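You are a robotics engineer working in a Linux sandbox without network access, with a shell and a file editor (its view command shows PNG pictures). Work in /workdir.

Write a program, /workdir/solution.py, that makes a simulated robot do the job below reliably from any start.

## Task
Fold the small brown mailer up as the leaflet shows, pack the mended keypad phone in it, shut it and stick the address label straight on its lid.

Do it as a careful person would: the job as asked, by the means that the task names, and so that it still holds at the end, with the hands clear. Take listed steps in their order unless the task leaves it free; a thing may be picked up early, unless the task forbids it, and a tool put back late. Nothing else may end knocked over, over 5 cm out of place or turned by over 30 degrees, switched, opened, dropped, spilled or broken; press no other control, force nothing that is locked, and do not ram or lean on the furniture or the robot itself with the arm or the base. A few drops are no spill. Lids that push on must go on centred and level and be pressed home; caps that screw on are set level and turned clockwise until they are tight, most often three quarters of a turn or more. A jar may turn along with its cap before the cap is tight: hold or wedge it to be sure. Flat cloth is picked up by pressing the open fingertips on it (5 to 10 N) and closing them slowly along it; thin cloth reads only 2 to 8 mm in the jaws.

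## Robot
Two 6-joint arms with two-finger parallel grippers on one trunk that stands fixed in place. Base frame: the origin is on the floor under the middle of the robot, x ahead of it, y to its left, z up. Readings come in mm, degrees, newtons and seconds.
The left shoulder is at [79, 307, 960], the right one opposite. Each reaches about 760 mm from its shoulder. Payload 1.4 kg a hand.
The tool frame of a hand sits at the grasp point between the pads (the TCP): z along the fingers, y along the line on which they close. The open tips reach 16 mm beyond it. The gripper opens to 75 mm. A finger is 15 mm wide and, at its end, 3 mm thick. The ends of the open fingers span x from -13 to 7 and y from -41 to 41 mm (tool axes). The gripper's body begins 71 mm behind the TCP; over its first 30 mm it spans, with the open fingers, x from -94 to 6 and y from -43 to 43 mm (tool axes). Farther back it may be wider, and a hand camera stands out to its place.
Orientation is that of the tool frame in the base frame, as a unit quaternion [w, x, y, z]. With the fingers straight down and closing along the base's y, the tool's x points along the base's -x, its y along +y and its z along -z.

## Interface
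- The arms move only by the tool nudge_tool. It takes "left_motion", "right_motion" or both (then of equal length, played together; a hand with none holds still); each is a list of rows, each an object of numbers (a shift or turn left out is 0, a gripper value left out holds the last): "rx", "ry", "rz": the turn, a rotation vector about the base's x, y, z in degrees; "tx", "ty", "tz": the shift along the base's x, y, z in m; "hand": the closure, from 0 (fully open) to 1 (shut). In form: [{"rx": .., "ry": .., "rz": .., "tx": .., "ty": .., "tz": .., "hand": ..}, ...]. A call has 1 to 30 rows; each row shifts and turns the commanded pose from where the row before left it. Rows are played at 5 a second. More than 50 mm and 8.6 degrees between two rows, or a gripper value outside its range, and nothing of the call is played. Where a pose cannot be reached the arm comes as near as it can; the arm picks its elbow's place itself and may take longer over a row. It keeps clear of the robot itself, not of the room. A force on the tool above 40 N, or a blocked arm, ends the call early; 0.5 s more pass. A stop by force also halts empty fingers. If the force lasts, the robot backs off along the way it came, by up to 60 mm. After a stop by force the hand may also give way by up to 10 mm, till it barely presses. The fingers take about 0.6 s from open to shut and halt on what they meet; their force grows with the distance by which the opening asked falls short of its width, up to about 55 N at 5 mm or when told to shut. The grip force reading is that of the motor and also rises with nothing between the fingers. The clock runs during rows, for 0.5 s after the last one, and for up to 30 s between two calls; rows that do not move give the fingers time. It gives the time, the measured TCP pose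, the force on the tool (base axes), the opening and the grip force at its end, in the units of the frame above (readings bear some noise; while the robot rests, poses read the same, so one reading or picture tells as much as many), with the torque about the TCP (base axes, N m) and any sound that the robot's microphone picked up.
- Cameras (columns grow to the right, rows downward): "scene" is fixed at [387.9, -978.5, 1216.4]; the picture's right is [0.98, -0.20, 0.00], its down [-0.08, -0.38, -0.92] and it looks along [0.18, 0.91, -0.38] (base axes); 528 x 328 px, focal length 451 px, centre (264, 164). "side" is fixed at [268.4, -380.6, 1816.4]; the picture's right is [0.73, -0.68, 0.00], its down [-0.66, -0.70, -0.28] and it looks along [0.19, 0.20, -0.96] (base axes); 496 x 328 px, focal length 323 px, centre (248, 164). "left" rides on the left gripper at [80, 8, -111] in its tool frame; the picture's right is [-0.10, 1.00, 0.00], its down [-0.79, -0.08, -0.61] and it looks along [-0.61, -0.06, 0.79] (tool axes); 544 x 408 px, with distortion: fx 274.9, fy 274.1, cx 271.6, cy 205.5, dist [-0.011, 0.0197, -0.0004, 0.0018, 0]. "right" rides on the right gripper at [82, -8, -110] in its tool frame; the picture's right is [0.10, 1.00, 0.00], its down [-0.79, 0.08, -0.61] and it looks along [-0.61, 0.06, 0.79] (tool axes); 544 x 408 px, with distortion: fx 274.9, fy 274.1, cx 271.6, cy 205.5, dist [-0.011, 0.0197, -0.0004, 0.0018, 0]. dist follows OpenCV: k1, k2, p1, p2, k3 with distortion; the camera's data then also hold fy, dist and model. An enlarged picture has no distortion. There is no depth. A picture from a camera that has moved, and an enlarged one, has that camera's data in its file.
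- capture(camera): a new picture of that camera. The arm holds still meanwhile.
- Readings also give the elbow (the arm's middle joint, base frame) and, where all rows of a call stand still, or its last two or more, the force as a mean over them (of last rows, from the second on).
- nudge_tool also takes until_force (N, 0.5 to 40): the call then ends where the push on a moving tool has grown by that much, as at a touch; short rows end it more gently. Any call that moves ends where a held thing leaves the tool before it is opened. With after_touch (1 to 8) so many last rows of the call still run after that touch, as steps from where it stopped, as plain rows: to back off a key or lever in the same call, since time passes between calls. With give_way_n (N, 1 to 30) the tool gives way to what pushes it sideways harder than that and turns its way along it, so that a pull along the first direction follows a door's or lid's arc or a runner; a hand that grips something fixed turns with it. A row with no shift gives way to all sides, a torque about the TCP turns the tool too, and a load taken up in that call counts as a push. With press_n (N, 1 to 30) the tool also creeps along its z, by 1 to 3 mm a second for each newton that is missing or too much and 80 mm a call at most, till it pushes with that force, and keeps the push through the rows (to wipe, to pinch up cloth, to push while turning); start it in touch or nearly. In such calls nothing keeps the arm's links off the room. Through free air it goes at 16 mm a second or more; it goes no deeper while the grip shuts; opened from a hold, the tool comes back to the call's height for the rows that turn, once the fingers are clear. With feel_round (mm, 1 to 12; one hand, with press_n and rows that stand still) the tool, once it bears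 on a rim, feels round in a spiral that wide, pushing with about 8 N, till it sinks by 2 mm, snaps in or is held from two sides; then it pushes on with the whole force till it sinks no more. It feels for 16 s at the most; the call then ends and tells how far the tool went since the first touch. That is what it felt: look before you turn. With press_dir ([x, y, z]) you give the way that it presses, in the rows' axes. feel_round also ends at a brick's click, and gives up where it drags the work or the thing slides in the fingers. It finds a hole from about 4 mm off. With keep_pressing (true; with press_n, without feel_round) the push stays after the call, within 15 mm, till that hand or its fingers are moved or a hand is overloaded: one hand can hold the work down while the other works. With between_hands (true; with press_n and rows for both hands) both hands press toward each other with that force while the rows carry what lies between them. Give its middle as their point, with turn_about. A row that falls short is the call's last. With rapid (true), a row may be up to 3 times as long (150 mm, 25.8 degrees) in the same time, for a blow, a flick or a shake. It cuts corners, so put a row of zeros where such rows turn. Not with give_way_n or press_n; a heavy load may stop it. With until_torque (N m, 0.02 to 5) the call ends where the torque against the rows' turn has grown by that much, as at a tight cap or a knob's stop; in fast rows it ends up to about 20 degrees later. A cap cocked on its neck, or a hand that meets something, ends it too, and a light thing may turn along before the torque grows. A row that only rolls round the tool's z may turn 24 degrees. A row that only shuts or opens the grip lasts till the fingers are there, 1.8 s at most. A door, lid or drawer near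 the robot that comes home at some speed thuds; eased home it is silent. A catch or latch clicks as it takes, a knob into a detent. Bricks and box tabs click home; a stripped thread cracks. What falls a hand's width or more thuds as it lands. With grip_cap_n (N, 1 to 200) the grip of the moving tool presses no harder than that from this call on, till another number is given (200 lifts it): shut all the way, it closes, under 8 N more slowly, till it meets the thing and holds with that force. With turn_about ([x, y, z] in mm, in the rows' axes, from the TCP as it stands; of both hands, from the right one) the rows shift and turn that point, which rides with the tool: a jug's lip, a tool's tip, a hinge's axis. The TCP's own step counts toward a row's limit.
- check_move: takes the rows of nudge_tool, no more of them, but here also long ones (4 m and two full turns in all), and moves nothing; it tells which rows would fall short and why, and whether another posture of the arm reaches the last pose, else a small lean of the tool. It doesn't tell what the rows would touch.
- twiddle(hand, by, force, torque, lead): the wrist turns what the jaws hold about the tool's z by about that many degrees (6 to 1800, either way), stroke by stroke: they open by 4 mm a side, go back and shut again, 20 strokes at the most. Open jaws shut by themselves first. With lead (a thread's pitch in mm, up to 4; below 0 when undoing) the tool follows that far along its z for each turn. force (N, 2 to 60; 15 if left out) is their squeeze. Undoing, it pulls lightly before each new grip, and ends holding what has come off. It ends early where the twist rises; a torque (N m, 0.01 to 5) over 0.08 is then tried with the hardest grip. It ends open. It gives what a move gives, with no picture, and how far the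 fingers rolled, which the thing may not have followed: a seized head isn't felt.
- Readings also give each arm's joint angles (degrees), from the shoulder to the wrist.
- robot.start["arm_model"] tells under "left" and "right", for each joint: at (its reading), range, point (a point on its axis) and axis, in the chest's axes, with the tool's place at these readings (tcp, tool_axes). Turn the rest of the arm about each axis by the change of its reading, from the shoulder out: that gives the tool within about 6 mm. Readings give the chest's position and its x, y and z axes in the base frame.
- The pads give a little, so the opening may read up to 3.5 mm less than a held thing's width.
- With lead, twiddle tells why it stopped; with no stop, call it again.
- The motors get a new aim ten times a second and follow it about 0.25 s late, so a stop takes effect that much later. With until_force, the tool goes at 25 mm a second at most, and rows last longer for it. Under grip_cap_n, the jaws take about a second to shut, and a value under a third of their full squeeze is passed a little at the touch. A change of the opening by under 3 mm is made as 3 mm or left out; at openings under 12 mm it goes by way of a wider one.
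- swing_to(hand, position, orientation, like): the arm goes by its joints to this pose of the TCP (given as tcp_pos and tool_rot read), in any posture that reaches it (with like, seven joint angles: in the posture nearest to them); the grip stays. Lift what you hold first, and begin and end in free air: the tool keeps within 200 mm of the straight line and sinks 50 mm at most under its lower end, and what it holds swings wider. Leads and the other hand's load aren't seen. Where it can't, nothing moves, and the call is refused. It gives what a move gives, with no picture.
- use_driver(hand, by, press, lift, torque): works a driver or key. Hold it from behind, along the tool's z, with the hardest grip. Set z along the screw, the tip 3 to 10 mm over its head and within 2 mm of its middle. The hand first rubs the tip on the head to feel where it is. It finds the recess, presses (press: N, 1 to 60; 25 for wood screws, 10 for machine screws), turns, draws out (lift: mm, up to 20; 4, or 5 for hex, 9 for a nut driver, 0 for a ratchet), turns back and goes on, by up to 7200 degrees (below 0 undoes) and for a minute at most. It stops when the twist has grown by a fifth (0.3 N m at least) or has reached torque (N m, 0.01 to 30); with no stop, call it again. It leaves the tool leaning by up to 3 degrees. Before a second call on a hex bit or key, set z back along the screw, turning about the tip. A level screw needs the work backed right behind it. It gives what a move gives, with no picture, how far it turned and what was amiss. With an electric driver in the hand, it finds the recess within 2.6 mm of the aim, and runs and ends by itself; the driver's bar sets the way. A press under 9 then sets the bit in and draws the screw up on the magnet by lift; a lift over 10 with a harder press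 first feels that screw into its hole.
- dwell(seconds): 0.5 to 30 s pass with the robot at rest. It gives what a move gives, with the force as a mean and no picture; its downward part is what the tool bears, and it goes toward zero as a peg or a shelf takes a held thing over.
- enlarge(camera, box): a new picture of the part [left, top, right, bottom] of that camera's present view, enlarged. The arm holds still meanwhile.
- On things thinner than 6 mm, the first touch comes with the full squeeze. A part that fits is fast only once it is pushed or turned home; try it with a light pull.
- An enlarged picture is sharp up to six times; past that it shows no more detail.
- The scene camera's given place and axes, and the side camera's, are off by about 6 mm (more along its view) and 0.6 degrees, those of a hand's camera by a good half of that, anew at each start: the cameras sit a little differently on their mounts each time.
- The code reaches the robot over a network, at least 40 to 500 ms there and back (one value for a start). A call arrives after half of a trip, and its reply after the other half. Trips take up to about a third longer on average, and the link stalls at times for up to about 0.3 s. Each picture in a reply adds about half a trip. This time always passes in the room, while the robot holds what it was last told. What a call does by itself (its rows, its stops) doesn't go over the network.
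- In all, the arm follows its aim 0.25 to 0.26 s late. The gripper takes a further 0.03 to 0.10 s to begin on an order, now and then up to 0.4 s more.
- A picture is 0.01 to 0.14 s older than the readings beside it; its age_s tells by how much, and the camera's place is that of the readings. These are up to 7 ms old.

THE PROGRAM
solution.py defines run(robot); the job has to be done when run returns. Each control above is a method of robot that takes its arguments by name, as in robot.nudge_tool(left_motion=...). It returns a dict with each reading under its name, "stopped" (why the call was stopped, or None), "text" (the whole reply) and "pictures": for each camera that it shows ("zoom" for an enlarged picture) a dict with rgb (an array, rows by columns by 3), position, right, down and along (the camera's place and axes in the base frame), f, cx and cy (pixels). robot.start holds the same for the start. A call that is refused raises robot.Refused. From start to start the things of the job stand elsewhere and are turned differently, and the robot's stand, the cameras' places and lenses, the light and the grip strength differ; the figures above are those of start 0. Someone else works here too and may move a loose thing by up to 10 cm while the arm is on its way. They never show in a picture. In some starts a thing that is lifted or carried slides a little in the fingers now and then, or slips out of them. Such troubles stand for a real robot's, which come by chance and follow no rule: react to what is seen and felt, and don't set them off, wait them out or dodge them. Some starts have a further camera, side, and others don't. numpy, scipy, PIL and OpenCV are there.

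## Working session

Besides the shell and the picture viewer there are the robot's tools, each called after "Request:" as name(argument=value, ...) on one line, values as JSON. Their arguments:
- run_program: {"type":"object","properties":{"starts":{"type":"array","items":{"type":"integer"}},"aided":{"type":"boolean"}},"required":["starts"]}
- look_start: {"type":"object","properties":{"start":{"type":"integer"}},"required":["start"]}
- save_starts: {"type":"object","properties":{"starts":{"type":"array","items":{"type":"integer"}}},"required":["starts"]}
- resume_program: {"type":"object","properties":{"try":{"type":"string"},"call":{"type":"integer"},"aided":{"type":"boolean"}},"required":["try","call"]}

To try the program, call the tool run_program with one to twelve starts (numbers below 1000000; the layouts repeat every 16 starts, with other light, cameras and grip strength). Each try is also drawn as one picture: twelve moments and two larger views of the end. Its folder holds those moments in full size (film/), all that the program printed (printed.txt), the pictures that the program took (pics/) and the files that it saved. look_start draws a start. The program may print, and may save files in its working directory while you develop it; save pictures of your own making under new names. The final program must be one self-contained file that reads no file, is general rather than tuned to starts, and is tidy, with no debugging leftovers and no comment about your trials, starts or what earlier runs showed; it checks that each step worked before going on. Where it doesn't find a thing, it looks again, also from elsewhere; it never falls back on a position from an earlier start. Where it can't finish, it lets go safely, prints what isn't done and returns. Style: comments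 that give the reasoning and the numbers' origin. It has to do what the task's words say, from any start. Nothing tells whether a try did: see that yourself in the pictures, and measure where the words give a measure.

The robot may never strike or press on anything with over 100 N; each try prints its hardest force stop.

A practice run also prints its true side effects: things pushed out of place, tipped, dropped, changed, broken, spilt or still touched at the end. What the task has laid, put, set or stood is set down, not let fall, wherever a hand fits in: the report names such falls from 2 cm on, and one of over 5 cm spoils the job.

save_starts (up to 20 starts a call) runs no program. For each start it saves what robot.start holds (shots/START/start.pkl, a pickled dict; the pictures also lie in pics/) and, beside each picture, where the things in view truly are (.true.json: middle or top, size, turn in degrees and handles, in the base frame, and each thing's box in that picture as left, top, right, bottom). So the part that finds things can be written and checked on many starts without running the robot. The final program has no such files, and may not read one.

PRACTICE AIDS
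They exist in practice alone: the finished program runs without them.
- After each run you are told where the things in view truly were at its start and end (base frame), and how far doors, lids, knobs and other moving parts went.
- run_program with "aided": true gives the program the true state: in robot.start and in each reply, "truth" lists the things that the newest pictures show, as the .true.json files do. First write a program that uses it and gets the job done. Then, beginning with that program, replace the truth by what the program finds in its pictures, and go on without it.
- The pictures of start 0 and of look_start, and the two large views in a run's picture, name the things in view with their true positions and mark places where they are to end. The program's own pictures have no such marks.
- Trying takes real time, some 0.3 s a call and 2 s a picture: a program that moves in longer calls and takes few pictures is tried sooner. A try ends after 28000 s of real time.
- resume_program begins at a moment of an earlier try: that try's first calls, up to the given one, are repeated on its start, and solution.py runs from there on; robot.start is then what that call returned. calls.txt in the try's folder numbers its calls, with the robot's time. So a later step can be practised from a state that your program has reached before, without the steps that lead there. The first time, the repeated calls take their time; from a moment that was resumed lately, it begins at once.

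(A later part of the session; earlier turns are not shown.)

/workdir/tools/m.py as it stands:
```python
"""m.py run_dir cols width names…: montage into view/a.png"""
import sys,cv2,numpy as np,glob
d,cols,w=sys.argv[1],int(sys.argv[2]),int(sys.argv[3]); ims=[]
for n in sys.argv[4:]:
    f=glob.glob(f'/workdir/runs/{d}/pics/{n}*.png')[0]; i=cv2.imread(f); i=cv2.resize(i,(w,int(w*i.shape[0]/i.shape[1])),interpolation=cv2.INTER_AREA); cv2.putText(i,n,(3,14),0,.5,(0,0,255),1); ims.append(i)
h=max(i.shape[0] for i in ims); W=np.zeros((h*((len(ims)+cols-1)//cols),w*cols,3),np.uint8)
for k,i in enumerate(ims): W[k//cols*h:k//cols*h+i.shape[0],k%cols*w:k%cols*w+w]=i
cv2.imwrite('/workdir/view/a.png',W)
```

View /workdir/view/a.png

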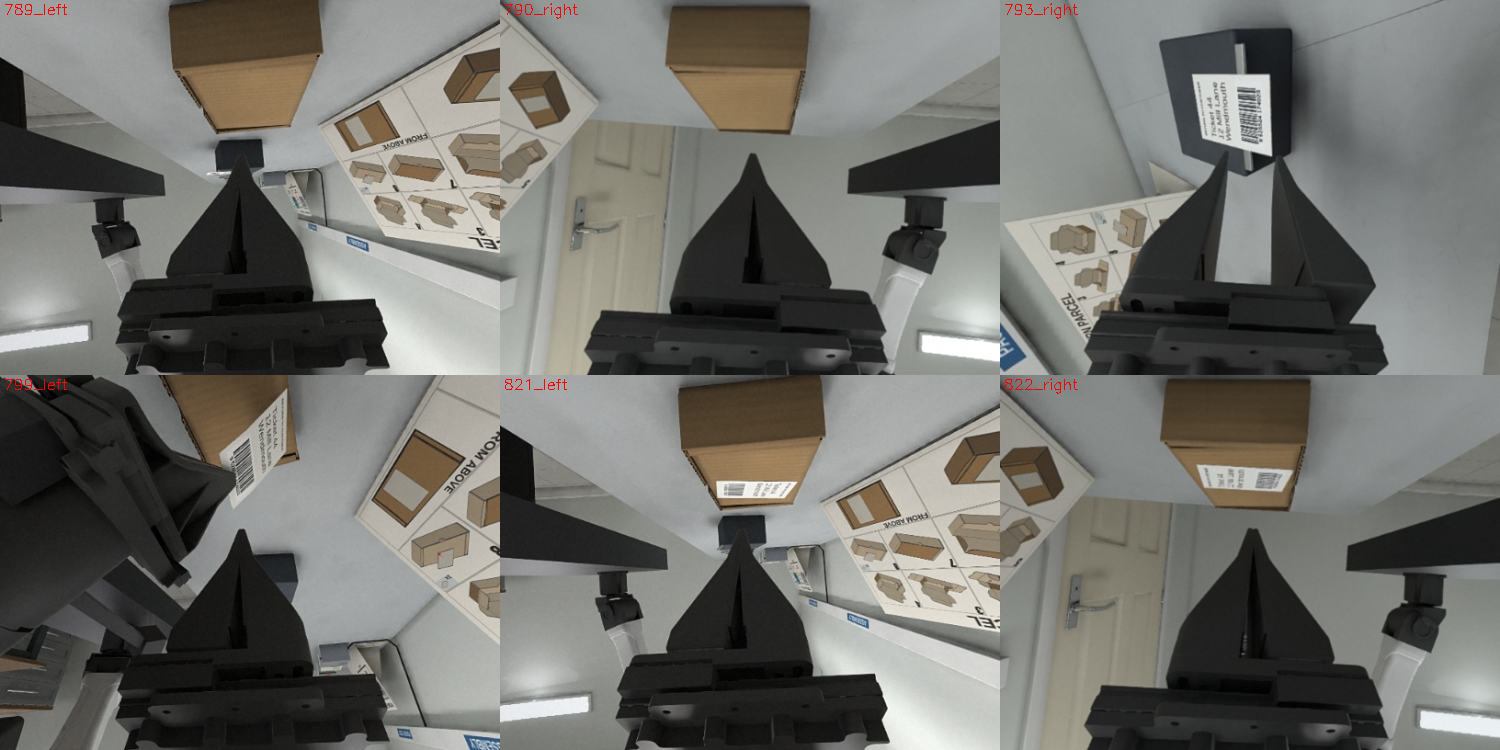

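```bash
cd /workdir; python3 tools/m.py 081_start34 3 500 732_left 734_zoom 737_left 746_left 748_left 750_zoom
```

```text
(no output)
```

View /workdir/view/a.png

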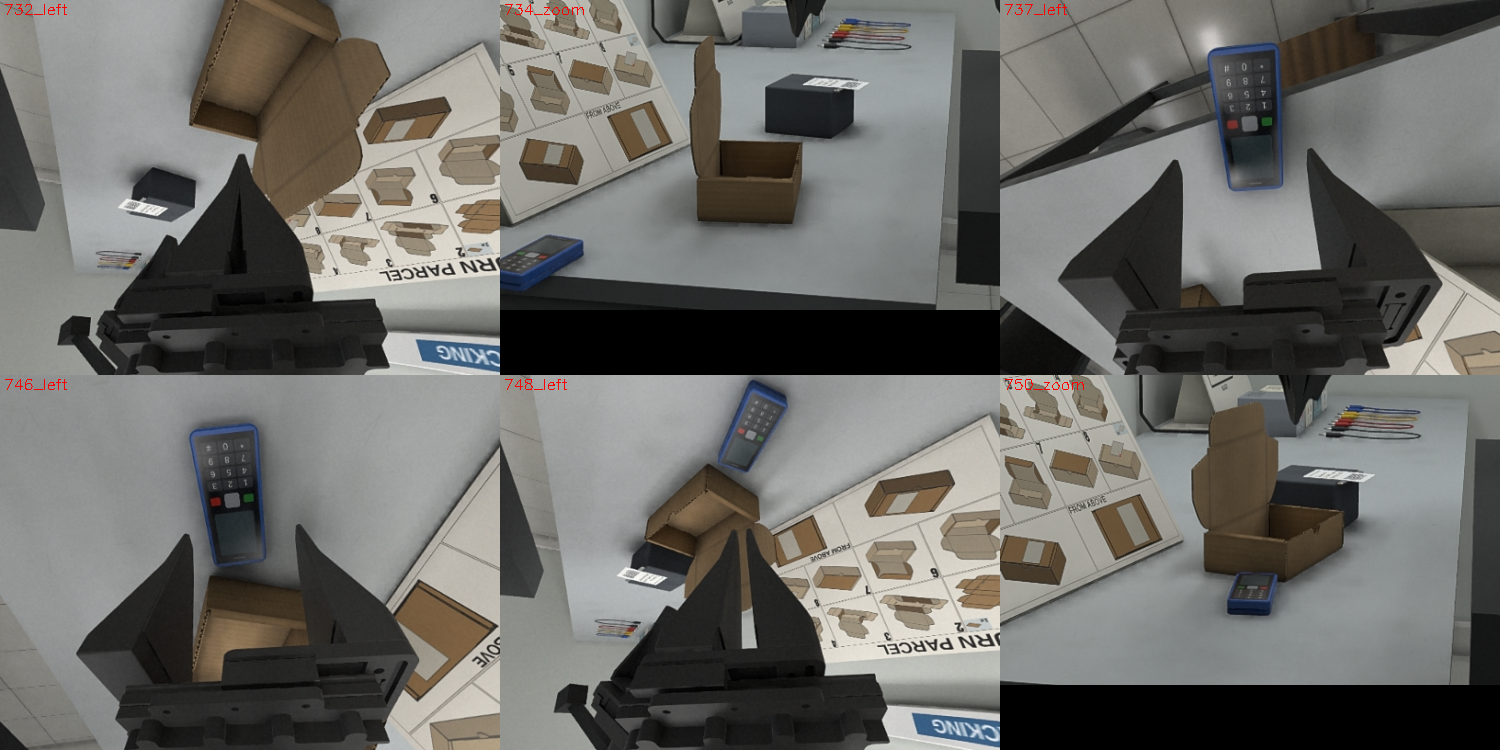

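```bash
cd /workdir; grep -n ">> pack" runs/081_start34/printed.txt; awk '/>> pack/{f=1} f{print; n++} n>16{exit}' runs/081_start34/printed.txt | cut -c1-260; cat src/40_room.py
```

```text
# ---------------------------------------------------------------------------------------------------- clearance
AHEAD = rot(EZ, -90)  # the mailer's axes when its front faces the robot
UPRIGHT = axes(-EZ, -EY)  # fingers down, closing along X, the camera toward the mailer's front


def hand_turn(side, angles):
    """The tool's rotation in the mailer's axes, for arrays of (lean, back, spin).

    From UPRIGHT, spin swings the camera to the hand's own side, lean tips the wrist to that side, and back tips
    it toward the mailer's front.
    """
    lean, back, spin = np.moveaxis(np.asarray(angles, float), -1, 0)
    return turned("XYZ", back, side * lean, side * spin) @ UPRIGHT


def hand_tilt(side, tilt, azimuth, spin=0):
    """The rotation that tips the wrist toward an azimuth (0: the front, 90: its own side), both fingertips level."""
    return turned("ZXZ", side * azimuth, tilt, side * spin) @ UPRIGHT


def posture(arm, T):
    """Closed-form inverse kinematics for whole arrays of poses, with the link lengths of the arm model.

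    Gives the degrees that are left to the nearest joint limit, and points along wrist, forearm and upper arm.
    """
    upper, fore, wrist_link, s = 264.0, 252.2, 74.0, -arm.side
    shoulder, R = np.array([60, 300 * s, 960.0]), T[..., :3, :3]
    wrist = R @ (-44, 0, -166.3) + T[..., :3, 3] - shoulder
    x, z, outward = R[..., 0], R[..., 2], unit(wrist * (1, 1, 0))
    pitch = np.arctan2((z * outward).sum(-1), z[..., 2]) % (2 * np.pi)
    along = outward * np.sin(pitch)[..., None] + EZ * np.cos(pitch)[..., None]
    across = outward * np.cos(pitch)[..., None] - EZ * np.sin(pitch)[..., None]
    knuckle = wrist - wrist_link * along
    r, h = (knuckle * outward).sum(-1) - 20, knuckle[..., 2]
    bend = np.arccos(np.clip((r * r + h * h - upper ** 2 - fore ** 2) / (2 * upper * fore), -1, 1))
    lift = np.arctan2(r, h) - np.arctan2(fore * np.sin(bend), upper + fore * np.cos(bend))
    q = np.stack([-s * np.arctan2(wrist[..., 1], wrist[..., 0]), lift, bend + 13.76 * RAD,
                  pitch - lift - bend - 13.76 * RAD, np.arccos(np.clip(-s * (z * np.cross(EZ, outward)).sum(-1), -1, 1)),
                  np.arctan2((x * np.cross(-s * z, across)).sum(-1), (x * across).sum(-1))], -1)
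    margin = np.minimum(q - arm.chain.limits[:, 0], arm.chain.limits[:, 1] - q).min(-1) / RAD
    margin = np.minimum(margin, (upper + fore - np.hypot(r, h)) / 2)
    elbow = outward * (20 + upper * np.sin(lift))[..., None] + EZ * upper * np.cos(lift)[..., None]
    points = [wrist - across * 45, wrist - across * 70] + [knuckle + (elbow - knuckle) * t for t in np.linspace(0, 1, 6)]
    return margin, np.stack(points + [elbow * t for t in (0.75, 0.5, 0.25, 0)], -2) + shoulder


def hand_spheres():
    """The shut hand as spheres: centre, radius, the finger it moves with (-1, 0, 1), and the gap it should keep."""
    spheres = []
    for finger in (-1, 1):
        for z in (13, 5, -5, -17, -30, -44, -60):  # a finger thickens toward its root, and its -x side slopes out
            r = 1.5 + (16 - z) * 0.1
            back = -5 if z > 10 else -13 - max(0, 4 - z) * 1.05
            spheres += [(x, finger * r, z, r + 1, finger, 3 * (z < -10))
                        for x in np.linspace(6 - r, back + r, int(max(2, (6 - back) / max(2 * r, 8) + 1)))]
    spheres += [(x, y, -85, 15, 0, 6) for x in (-80, -56, -32, -8) for y in (-30, -10, 10, 30)]  # rail
    spheres += [(-44, 0, z, 31, 0, 10) for z in (-110, -135, -160, -185)]  # motor
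    spheres += [(x, 0, -113, 7, 0, 12) for x in (0, 20, 40, 60)] + [(88, 0, -120, 22, 0, 8)]  # camera on its stalk
    return np.array(spheres)


HAND = hand_spheres()
RADIUS = np.r_[HAND[:, 3], 33, 33, 42, [40] * 9]  # the hand's spheres, then those of the arm
KEEP = np.r_[HAND[:, 5], [12] * 12]  # 0 marks the fingertips
FINGER = np.r_[HAND[:, 4] != 0, [False] * 12]


def body(arm, T, opening):
    """The centres of the arm's spheres at the poses T, and the margin to its joint limits."""
    margin, links = posture(arm, T)
    local = HAND[:, :3] + np.asarray(opening, float)[..., None, None] / 2 * HAND[:, 4:5] * EY
    return np.concatenate([local @ np.swapaxes(T[..., :3, :3], -1, -2) + T[..., None, :3, 3], links], -2), margin


def shunned(radius):
    """How far a sphere has to stay from the other arm: the robot refuses to come closer, above all at its wrists."""
    return radius + np.where(radius > 32, 15, 8)


def apart(a, b):
    """The room left between two arms, whose spheres are at a and b at the same moments."""
    return (np.linalg.norm(a[:, :, None] - b[:, None], axis=-1) - shunned(RADIUS) - shunned(RADIUS)[:, None]).min()


def swept(arm, T, opening):
    """The space that an arm takes up over the poses T: a search tree for each size of sphere."""
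    centres = body(arm, np.asarray(T), opening)[0].reshape(-1, len(RADIUS), 3)
    sizes = (0, 5, 10, 15, 22, 33, 42)
    return [(cKDTree(centres[:, (RADIUS > low) & (RADIUS <= high)].reshape(-1, 3)), shunned(high))
            for low, high in zip(sizes, sizes[1:])]


def block_gap(points, block):
    T, half = block
    return np.linalg.norm(np.maximum(np.abs(apply(inv(T), points)) - half, 0), axis=-1)


class Room:
    """What is known of the things on the bench, and the search for hand poses that keep clear of them."""

    def __init__(self):
        self.M = None  # the mailer's pose
        self.angles = dict.fromkeys(CREASES, 0.0)
        self.cramp = 0.0  # the mm of room that the plans made so far lack
        self.blocks = {"trunk": (pose(None, (0, 0, 426)), np.array([TRUNK, 900, 426]))}  # pose and half sizes

    def state(self, **changes):
        return {**self.angles, **changes}

    def all_but(self, *names):
        return {name: block for name, block in self.blocks.items() if name not in names}

    def spot(self, name, x, y, off, changes):
        """The point `off` mm off the outer face of a panel, at (x, y) of the flat blank, in the mailer's frame."""
        return apply(frames(self.state(**changes))[name], (x, y, -CARD - off))

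    def card_gaps(self, points, angles):
        """The distances from points to each panel that does not lie on the bench."""
        for name, F in frames(angles).items():
            if F[2, 2] < 0.999 or abs(F[2, 3]) > CARD:
                p = apply(inv(self.M @ F), points)
                yield name, np.hypot(np.maximum(PANELS[name].outline.distance(p), 0),
                                     np.maximum(np.abs(p[..., 2] + CARD / 2) - CARD / 2, 0))

    def gaps(self, arm, T, opening, states=None, touch=(), other=()):
        """Spare room of each candidate path T[n], by what limits it. states: the creases at each pose of the paths.

        The fingers may meet the panels in `touch`; `other` is the space swept by the other arm.
        """
        centres, margin = body(arm, T, opening)
        need = RADIUS + KEEP
        gaps = {"reach": (margin - 6).min(-1) * 1.5, "bench": (centres[..., 2] - TABLE - need)[..., KEEP > 0].min((1, 2))}
        if arm.cargo is not None:
            points = arm.cargo @ np.swapaxes(T[..., :3, :3], -1, -2) + T[..., None, :3, 3]
            gaps["cargo"] = np.min([gap for _, gap in self.card_gaps(points, self.angles)]
                                   + [block_gap(points, block) for block in self.blocks.values()], 0).min((1, 2)) - 10
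        camera = centres[..., len(HAND) - 1:len(HAND), :]  # the one part of the hand that can meet its own upper arm
        gaps["own arm"] = np.linalg.norm(camera - centres[..., -5:, :], axis=-1).min((1, 2)) - 100
        for name, block in self.blocks.items():
            gaps[name] = (block_gap(centres, block) - need - 10).min((1, 2))
        states = [] if self.M is None else states or [self.angles]
        for k, angles in enumerate(states):
            points = centres[:, k:k + 1] if len(states) == centres.shape[1] else centres
            for name, gap in self.card_gaps(points, angles):
                gap = gap - need
                gap = np.where(KEEP == 0, 99, gap + 12 * FINGER) if name in touch else gap + 8 * (KEEP == 0)
                gaps[name] = np.minimum(gaps.get(name, 99), gap.min((1, 2)))
        for tree, radius in other:
            gap = (tree.query(centres, distance_upper_bound=130)[0] - radius - shunned(RADIUS)).min((1, 2))
            gaps["other arm"] = np.minimum(gaps.get("other arm", 99), gap)
        return gaps

    def spare(self, *arguments, **options):
        return np.min(list(self.gaps(*arguments, **options).values()), 0)

    def best(self, arm, make, like, span, opening, states=None, touch=(), other=(), pull=6):
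        """Searches like +- span for the numbers whose path make(x), in the mailer's frame, has the most room.

        10 mm to spare are enough; beyond that, numbers near `like` win. Gives the path and the numbers.
        """
        like, span, rng = np.array(like, float), np.array(span, float), np.random.default_rng(0)
        tries = np.vstack([0 * like, rng.uniform(-1, 1, (160, len(like))) * (span > 0)])
        for generation in range(5):
            if generation == 0 and self.spare(arm, self.M @ make(like[None]), opening, states, touch, other)[0] >= 10:
                kept = tries[:1]
                break
            spare = self.spare(arm, self.M @ make(like + tries * span), opening, states, touch, other)
            kept = tries[np.argsort(pull * np.sqrt((tries ** 2).mean(1)) - np.minimum(spare, 10))[:10]]
            noise = rng.normal(0, 0.25 * 0.7 ** generation, (80, len(like)))
            tries = np.vstack([kept, np.clip(np.repeat(kept, 8, 0) + noise, -1, 1) * (span > 0)])
        x = like + kept[0] * span
        path = make(x[None])
        gaps = {name: gap[0] for name, gap in self.gaps(arm, self.M @ path, opening, states, touch, other).items()}
        dev_plan(self, arm, x, gaps)  #DEV
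        self.cramp += max(0, -min(gaps.values()))
        if min(gaps.values()) < -15 or gaps["reach"] < -6:
            raise Failed(f"no room for the {arm.name} hand ({min(gaps, key=gaps.get)})")
        return path[0], x
```

```bash
cd /workdir; grep -n -a "pack" runs/081_start34/printed.txt | head -3 | cut -c1-200; n=$(grep -n -a "pack" runs/081_start34/printed.txt | head -1 | cut -d: -f1); sed -n "$((n-4)),$((n+14))p" runs/081_start34/printed.txt | cut -c1-260; cat dev/devtools.py | sed -n 1,125p
```

```text
1:Not done: the phone is not packed, the lid is not shut, the label is not on the lid
import numpy as np, glob, pickle, time, os, sys, traceback
np.set_printoptions(precision=1,suppress=True,linewidth=220)
class D: ck=0; calls=0; truth={}; t=0; t0=time.time(); c0=time.process_time(); dumps=[]; mod=None; dry=False; verbose=False; plans=[]; quiet=False
class StopRun(Exception): pass
def dev_log(*a,verbose=False):
    if D.quiet: return
    if a and a[0]=='>>' and D.stop and D.stop(*a[1:]): raise StopRun
    if a[0]=='>>': a=(*a,'@%d'%D.ck)
    for n in ['verbose.txt']+['log.txt']*(not verbose):
        with open(n,'a') as f: print(*a,file=f)
SHORT={'right ':'R','left ':'L','front ':'f','back ':'b','inner wall':'in','outer wall':'out','wall top':'top','lid wing':'wing','tuck flap':'tuck','fwall':'front','bwall':'back'}
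def short(n):
    n=n[19:]
    for k,v in SHORT.items(): n=n.replace(k,v)
    return n
def dev_call(rig,name,r):
    D.calls+=1; D.t=r.get('t',D.t)
    if name in('capture','enlarge'):
        for t in r.get('truth') or []: D.truth[t['name']]=dict(t,call=D.calls)
    else:
        note=[l for l in r.get('text','').split('\n') if l and not l.startswith(('t:','left_','right_','chest','stops so far')) and 'joints allow' not in l]
        if note and not D.dry: dev_log('  note#%d'%D.calls,' | '.join(note)[:300])
def true_state(age=4):
    A={};m=None
    for n,t in D.truth.items():
        if D.calls-t['call']>=age: continue
        if 'now' in t: A[short(n)]=t['now']
        if n=='small brown mailer': m=np.r_[t['centre'][:2],t['yaw']]
    return m,A
def clock(): return '#%d t%.0f wall%.0f cpu%.0f'%(D.calls,D.t,time.time()-D.t0,time.process_time()-D.c0)
def dev_truth(job,tag):
    m,A=true_state(); M=job.M; e=np.array([M[0,3],M[1,3],np.degrees(np.arctan2(M[1,0],M[0,0]))])
    s=' '.join('%s=%d%s'%(k,round(v),'(%+d)'%round(v-A[k]) if k in A and abs(v-A[k])>=2.5 else '' if k in A or not A else '?') for k,v in job.angles.items() if abs(v)>=2.5 or abs(A.get(k,0))>=2.5)
    dev_log('[%s %s]'%(tag,clock()),e,'' if m is None else 'err %s'%((e-m+180)%360-180),s)
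def plain(x):
    if type(x).__name__=='View': return dict(rgb=np.rint(x.rgb*x.white).astype(np.uint8),f=x.focal[0],fy=x.focal[1],cx=x.centre[0],cy=x.centre[1],dist=x.distortion,T=x.T)
    if isinstance(x,(list,tuple)): return [plain(v) for v in x]
    return x
def dev_dump(tag,*a):
    if D.dry: return
    with open('dump.pkl','ab') as f: pickle.dump((tag,D.calls,plain(a),dict(D.truth)),f)
def dev_plan(job,arm,x,gaps):
    w=sorted(gaps.items(),key=lambda kv:kv[1])[:3]; who=sys._getframe(2).f_code.co_name; D.plans.append((who,w[0][1],w[0][0],gaps['reach']))
    dev_log('  plan',who,arm.name,np.rint(x).astype(int),' '.join('%s %d'%(k,min(v,99)) for k,v in w),verbose=w[0][1]>-8)
def dev_route(job,arm,T,w,other,spare):
    if spare<-3:
        g=job.gaps(arm,T,w,other=other); k=min(g,key=lambda k:g[k][0]); dev_log('  route',arm.name,k,int(g[k][0]),sys._getframe(3).f_code.co_name,verbose=spare>-10)
def dev_checkpoint(job,tag=''):
    if D.dry: return
    S={k:v for k,v in vars(job).items() if k not in('rig','arms')}
    arms={s:dict(vars(a),chain=vars(a.chain)) for s,a in job.arms.items()}
    pickle.dump((S,arms,D.calls),open('ck_%d.pkl'%D.calls,'wb')); D.ck=D.calls
def dev_restore(cls,robot,path):
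    import types
    mod=sys.modules[cls.__module__] if cls.__module__ in sys.modules else None
    start=pickle.load(open('/workdir/shots/0/start.pkl','rb')); job=cls(types.SimpleNamespace(start=start)); job.rig.robot=robot
    S,arms,D.calls=pickle.load(open(path,'rb')); vars(job).update(S)
    for s,a in job.arms.items():
        vars(a.chain).update(arms[s].pop('chain',{})); vars(a).update(arms[s])
    return job
def dumps(path):
    out=[]
    with open(path+'/dump.pkl','rb') as f:
        while True:
            try: out.append(pickle.load(f))
            except EOFError: return out
D.peek=False; D.bias=0; D.spoil=False; D.G=None; D.aided=True; D.stop=None
def _level(x,y,yaw):
    c,s=np.cos(np.radians(yaw)),np.sin(np.radians(yaw)); return np.array([[c,-s,0,x],[s,c,0,y],[0,0,1,743.],[0,0,0,1]])
def dev_gauge(job):
    m,A=true_state(50)
    if m is not None: job.G=job.M@np.linalg.inv(_level(*m))
def zoom_box(job,name,half,z=40):
    p=job.fixed[name]; d=job.M[:3,3]+[0,0,z]-p['position']; c=np.array([d@p['right'],d@p['down']])/(d@p['along'])*p['f']+[p['cx'],p['cy']]; h=half*p['f']/(d@p['along'])
    H,W=p['shape'][:2]; return [int(max(0,c[0]-h*1.3)),int(max(0,c[1]-h)),int(min(W,c[0]+h*1.3)),int(min(H,c[1]+h))]
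def fixed_cams(job):
    if not hasattr(job,'fixed'): job.fixed={n:dict({k:np.array(v) for k,v in p.items() if k in('position','right','down','along','f','cx','cy')},shape=p['rgb'].shape) for n,p in job.rig.robot.start['pictures'].items() if n in('scene','side')}
def state_text(A): return ' '.join('%s=%d'%(k,round(v)) for k,v in sorted(A.items()) if abs(v)>=2.5)
def dev_peek(job,tag):
    if not D.peek or D.dry: return
    fixed_cams(job); job.rig.call('enlarge',camera='scene',box=zoom_box(job,'scene',130)); m,A=true_state(1)
    dev_log('   ~',tag,'#%d'%D.calls,m,state_text(A))
def dev_look(job,views,r):
    M=r.M; e=np.array([M[0,3],M[1,3],np.degrees(np.arctan2(M[1,0],M[0,0]))]); m,A,zoom,err=None,{},{},''
    if not D.dry:
        fixed_cams(job); keep=job.M; job.M=M; zoom=dict(job.rig.call('enlarge',camera='scene',box=zoom_box(job,'scene',190,50))['pictures']['zoom']); job.M=keep
        m,A=true_state(3); T=M
        if m is not None:
            T=job.G@_level(*m); d=np.linalg.inv(T)@M; d=np.array([d[0,3],d[1,3],np.degrees(np.arctan2(d[1,0],d[0,0]))])
            if np.abs(d).max()>3: err='MERR %s'%d.round()
        dev_dump('look',views,(job.M.copy(),dict(job.angles)),(T,{**r.angles,**{k:v for k,v in A.items() if k in r.angles}},list(A)),zoom,getattr(job,'G',None))
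    hid=[s+n for s in 'LR' for n in('out','top','in','fear','bear') if r.angles[s+'out']>82 and r.angles[s+'top']+r.angles[s+'in']>165]
    off=lambda k: k in A and abs(r.angles[k]-A[k])>(4.5 if k not in hid else 20)
    dev_log('[%s]'%clock(),e.round(),'q%.2f'%r.share,err,' '.join('%s=%d%s'%(k,round(v),'(%d!)'%round(A[k]) if off(k) else '') for k,v in sorted(r.angles.items()) if off(k) or abs(v)>3.5 and (k not in hid or k[1:]=='out')))
def dev_run(Job,robot,ck=None,first=None):
    try:
        if ck: job=dev_restore(Job,robot,glob.glob('/workdir/runs/%s_start*/ck_%d.pkl'%ck[:2] if len(ck)<3 else '/workdir/runs/%s_start%d/ck_%d.pkl'%(ck[0],ck[2],ck[1]))[0])
        else: D.job=job=Job(robot); job.survey()
        D.job=job
        if first: first(job)
        job.finish()
    except StopRun: pass
    except Exception: dev_log(traceback.format_exc()[-900:])
    dev_log('END',clock()); D.job.report()
def again(n,*a,most=2):
    "true when a step other than a pinch has been tried `most` times, or the mailer was slid 4 times for it"
    return (n!='pinch' and D.job.tries[n,a]>=most+(n=='raise_back')) or D.job.slides[n,a]>=4
def dev_label(job,tag):
    if not D.peek or D.dry: return
    fixed_cams(job); M=job.M; a=job.arms[1]; job.M=a.pose()@np.array([[1,0,0,0],[0,1,0,0],[0,0,1,45],[0,0,0,1.]]); box=zoom_box(job,'scene',70,0); job.M=M
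    job.rig.call('enlarge',camera='scene',box=box); t=D.truth.get('address label',{}); m,A=true_state(1)
    dev_log('   ~',tag,'#%d'%D.calls,m,'label',{k:v for k,v in t.items() if k in('centre','yaw','tilt')},t.get('call')==D.calls,a.width,verbose=False)
def sabotage(n,*a):
    "spoils the first roll of each side in layouts whose mailer starts turned past 90 degrees"
    if not hasattr(D,'mode'):
        M=D.job.M; y=np.degrees(np.arctan2(M[1,0],M[0,0])); D.mode='spoil' if y>getattr(D,'over',90) else 'none'
    D.spoil=n=='roll_side' and D.job.tries[n,a]==0 and D.mode=='spoil'; D.peek=n in('roll_side','stick_label')
    return n!='pinch' and D.job.tries[n,a]>=3+(n!='roll_side') or D.job.slides[n,a]>=6sed: invalid option -- '3'
Usage: sed [OPTION]... {script-only-if-no-other-script} [input-file]...

  -n, --quiet, --silent
                 suppress automatic printing of pattern space
      --debug
                 annotate program execution
  -e script, --expression=script
                 add the script to the commands to be executed
  -f script-file, --file=script-file
                 add the contents of script-file to the commands to be executed
  --follow-symlinks
                 follow symlinks when processing in place
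  -i[SUFFIX], --in-place[=SUFFIX]
                 edit files in place (makes backup if SUFFIX supplied)
  -l N, --line-length=N
                 specify the desired line-wrap length for the 'l' command
  --posix
                 disable all GNU extensions.
  -E, -r, --regexp-extended
                 use extended regular expressions in the script
                 (for portability use POSIX -E).
  -s, --separate
                 consider files as separate rather than as a single,
                 continuous long stream.
      --sandbox
                 operate in sandbox mode (disable e/r/w commands).
  -u, --unbuffered
                 load minimal amounts of data from the input files and flush
                 the output buffers more often
  -z, --null-data
                 separate lines by NUL characters
      --help     display this help and exit
      --version  output version information and exit

If no -e, --expression, -f, or --file option is given, then the first
non-option argument is taken as the sed script to interpret.  All
remaining arguments are names of input files; if no input files are
specified, then the standard input is read.

GNU sed home page: <https://www.gnu.org/software/sed/>.
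General help using GNU software: <https://www.gnu.org/gethelp/>.
```

```bash
cd /workdir; f=$(ls runs/081_start34/verbose.txt runs/081_start34/*/verbose.txt 2>/dev/null | head -1); n=$(grep -n -a ">> pack" $f | head -1 | cut -d: -f1); sed -n "$((n-3)),$((n+14))p" $f | cut -c1-260
```

```text
  anchored right [ 0.3 -0.6 -1.2  0.8  0.5 -0.4] [-0.3 -0.9 -1.1  0.9 -0.8 -0.8]
[#674 t1430 wall1647 cpu232] [412.  60. -85.] q0.99  Lout=89 Rout=90 back=89 front=89
  phone seen None
>> pack @675
  plan carry_phone left [-5  6  0] front 0 tuck 1 reach 2
  plan carry_phone left [-5  6  0] front 0 tuck 1 reach 2
  phone close-up [ 0.3 -0.  -0.4]
  phone lies [ 0.1 -2.6 -0. ]
  plan viewpoint left [ 27  55 335] Lin 24 Lout 25 Lfear 26
  plan viewpoint right [ 27  55 335] front 25 Rfear 25 Rout 25
[#690 t1462 wall1684 cpu238] [ 429.  -47. -103.] q0.20 MERR [-79.  -1.   3.] Lout=91 Lwing=96(-1!) Rbear=88 Rfear=-9 Rin=-4 Rout=90 Rtop=1(81!) back=19(90!) front=89 tuck=57(0!)
  plan viewpoint left [ 16  79 346] reach 11 Lin 17 Lout 18
  plan viewpoint right [ 20  79 356] other arm 10 reach 11 Rout 18
[#694 t1471 wall1692 cpu241] [ 542. -105. -146.] q0.06 MERR [-54. 123. -41.] Lout=90 Rout=90 back=-5(90!) front=49(90!)
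  plan viewpoint left [ 27  55 335] Rout 24 Rin 25 Rfear 26
  plan viewpoint right [ 27  55 335] other arm 31 tuck 34 lid 35
[#704 t1493 wall1726 cpu256] [ 468. -107.  175.] q0.19 MERR [-32.  53. -79.] Lbear=88 Lfear=88 Lin=2(99!) Lout=90 Ltop=21(80!) Lwing=76(-1!) Rbear=61(90!) Rfear=88 Rin=99 Rout=61(90!) Rtop=80 Rwing=19(0!) back=91 front=87 tuck=130(0!)
  plan viewpoint left [ 26  75 357] reach 10 front 26 Rfear 30
```

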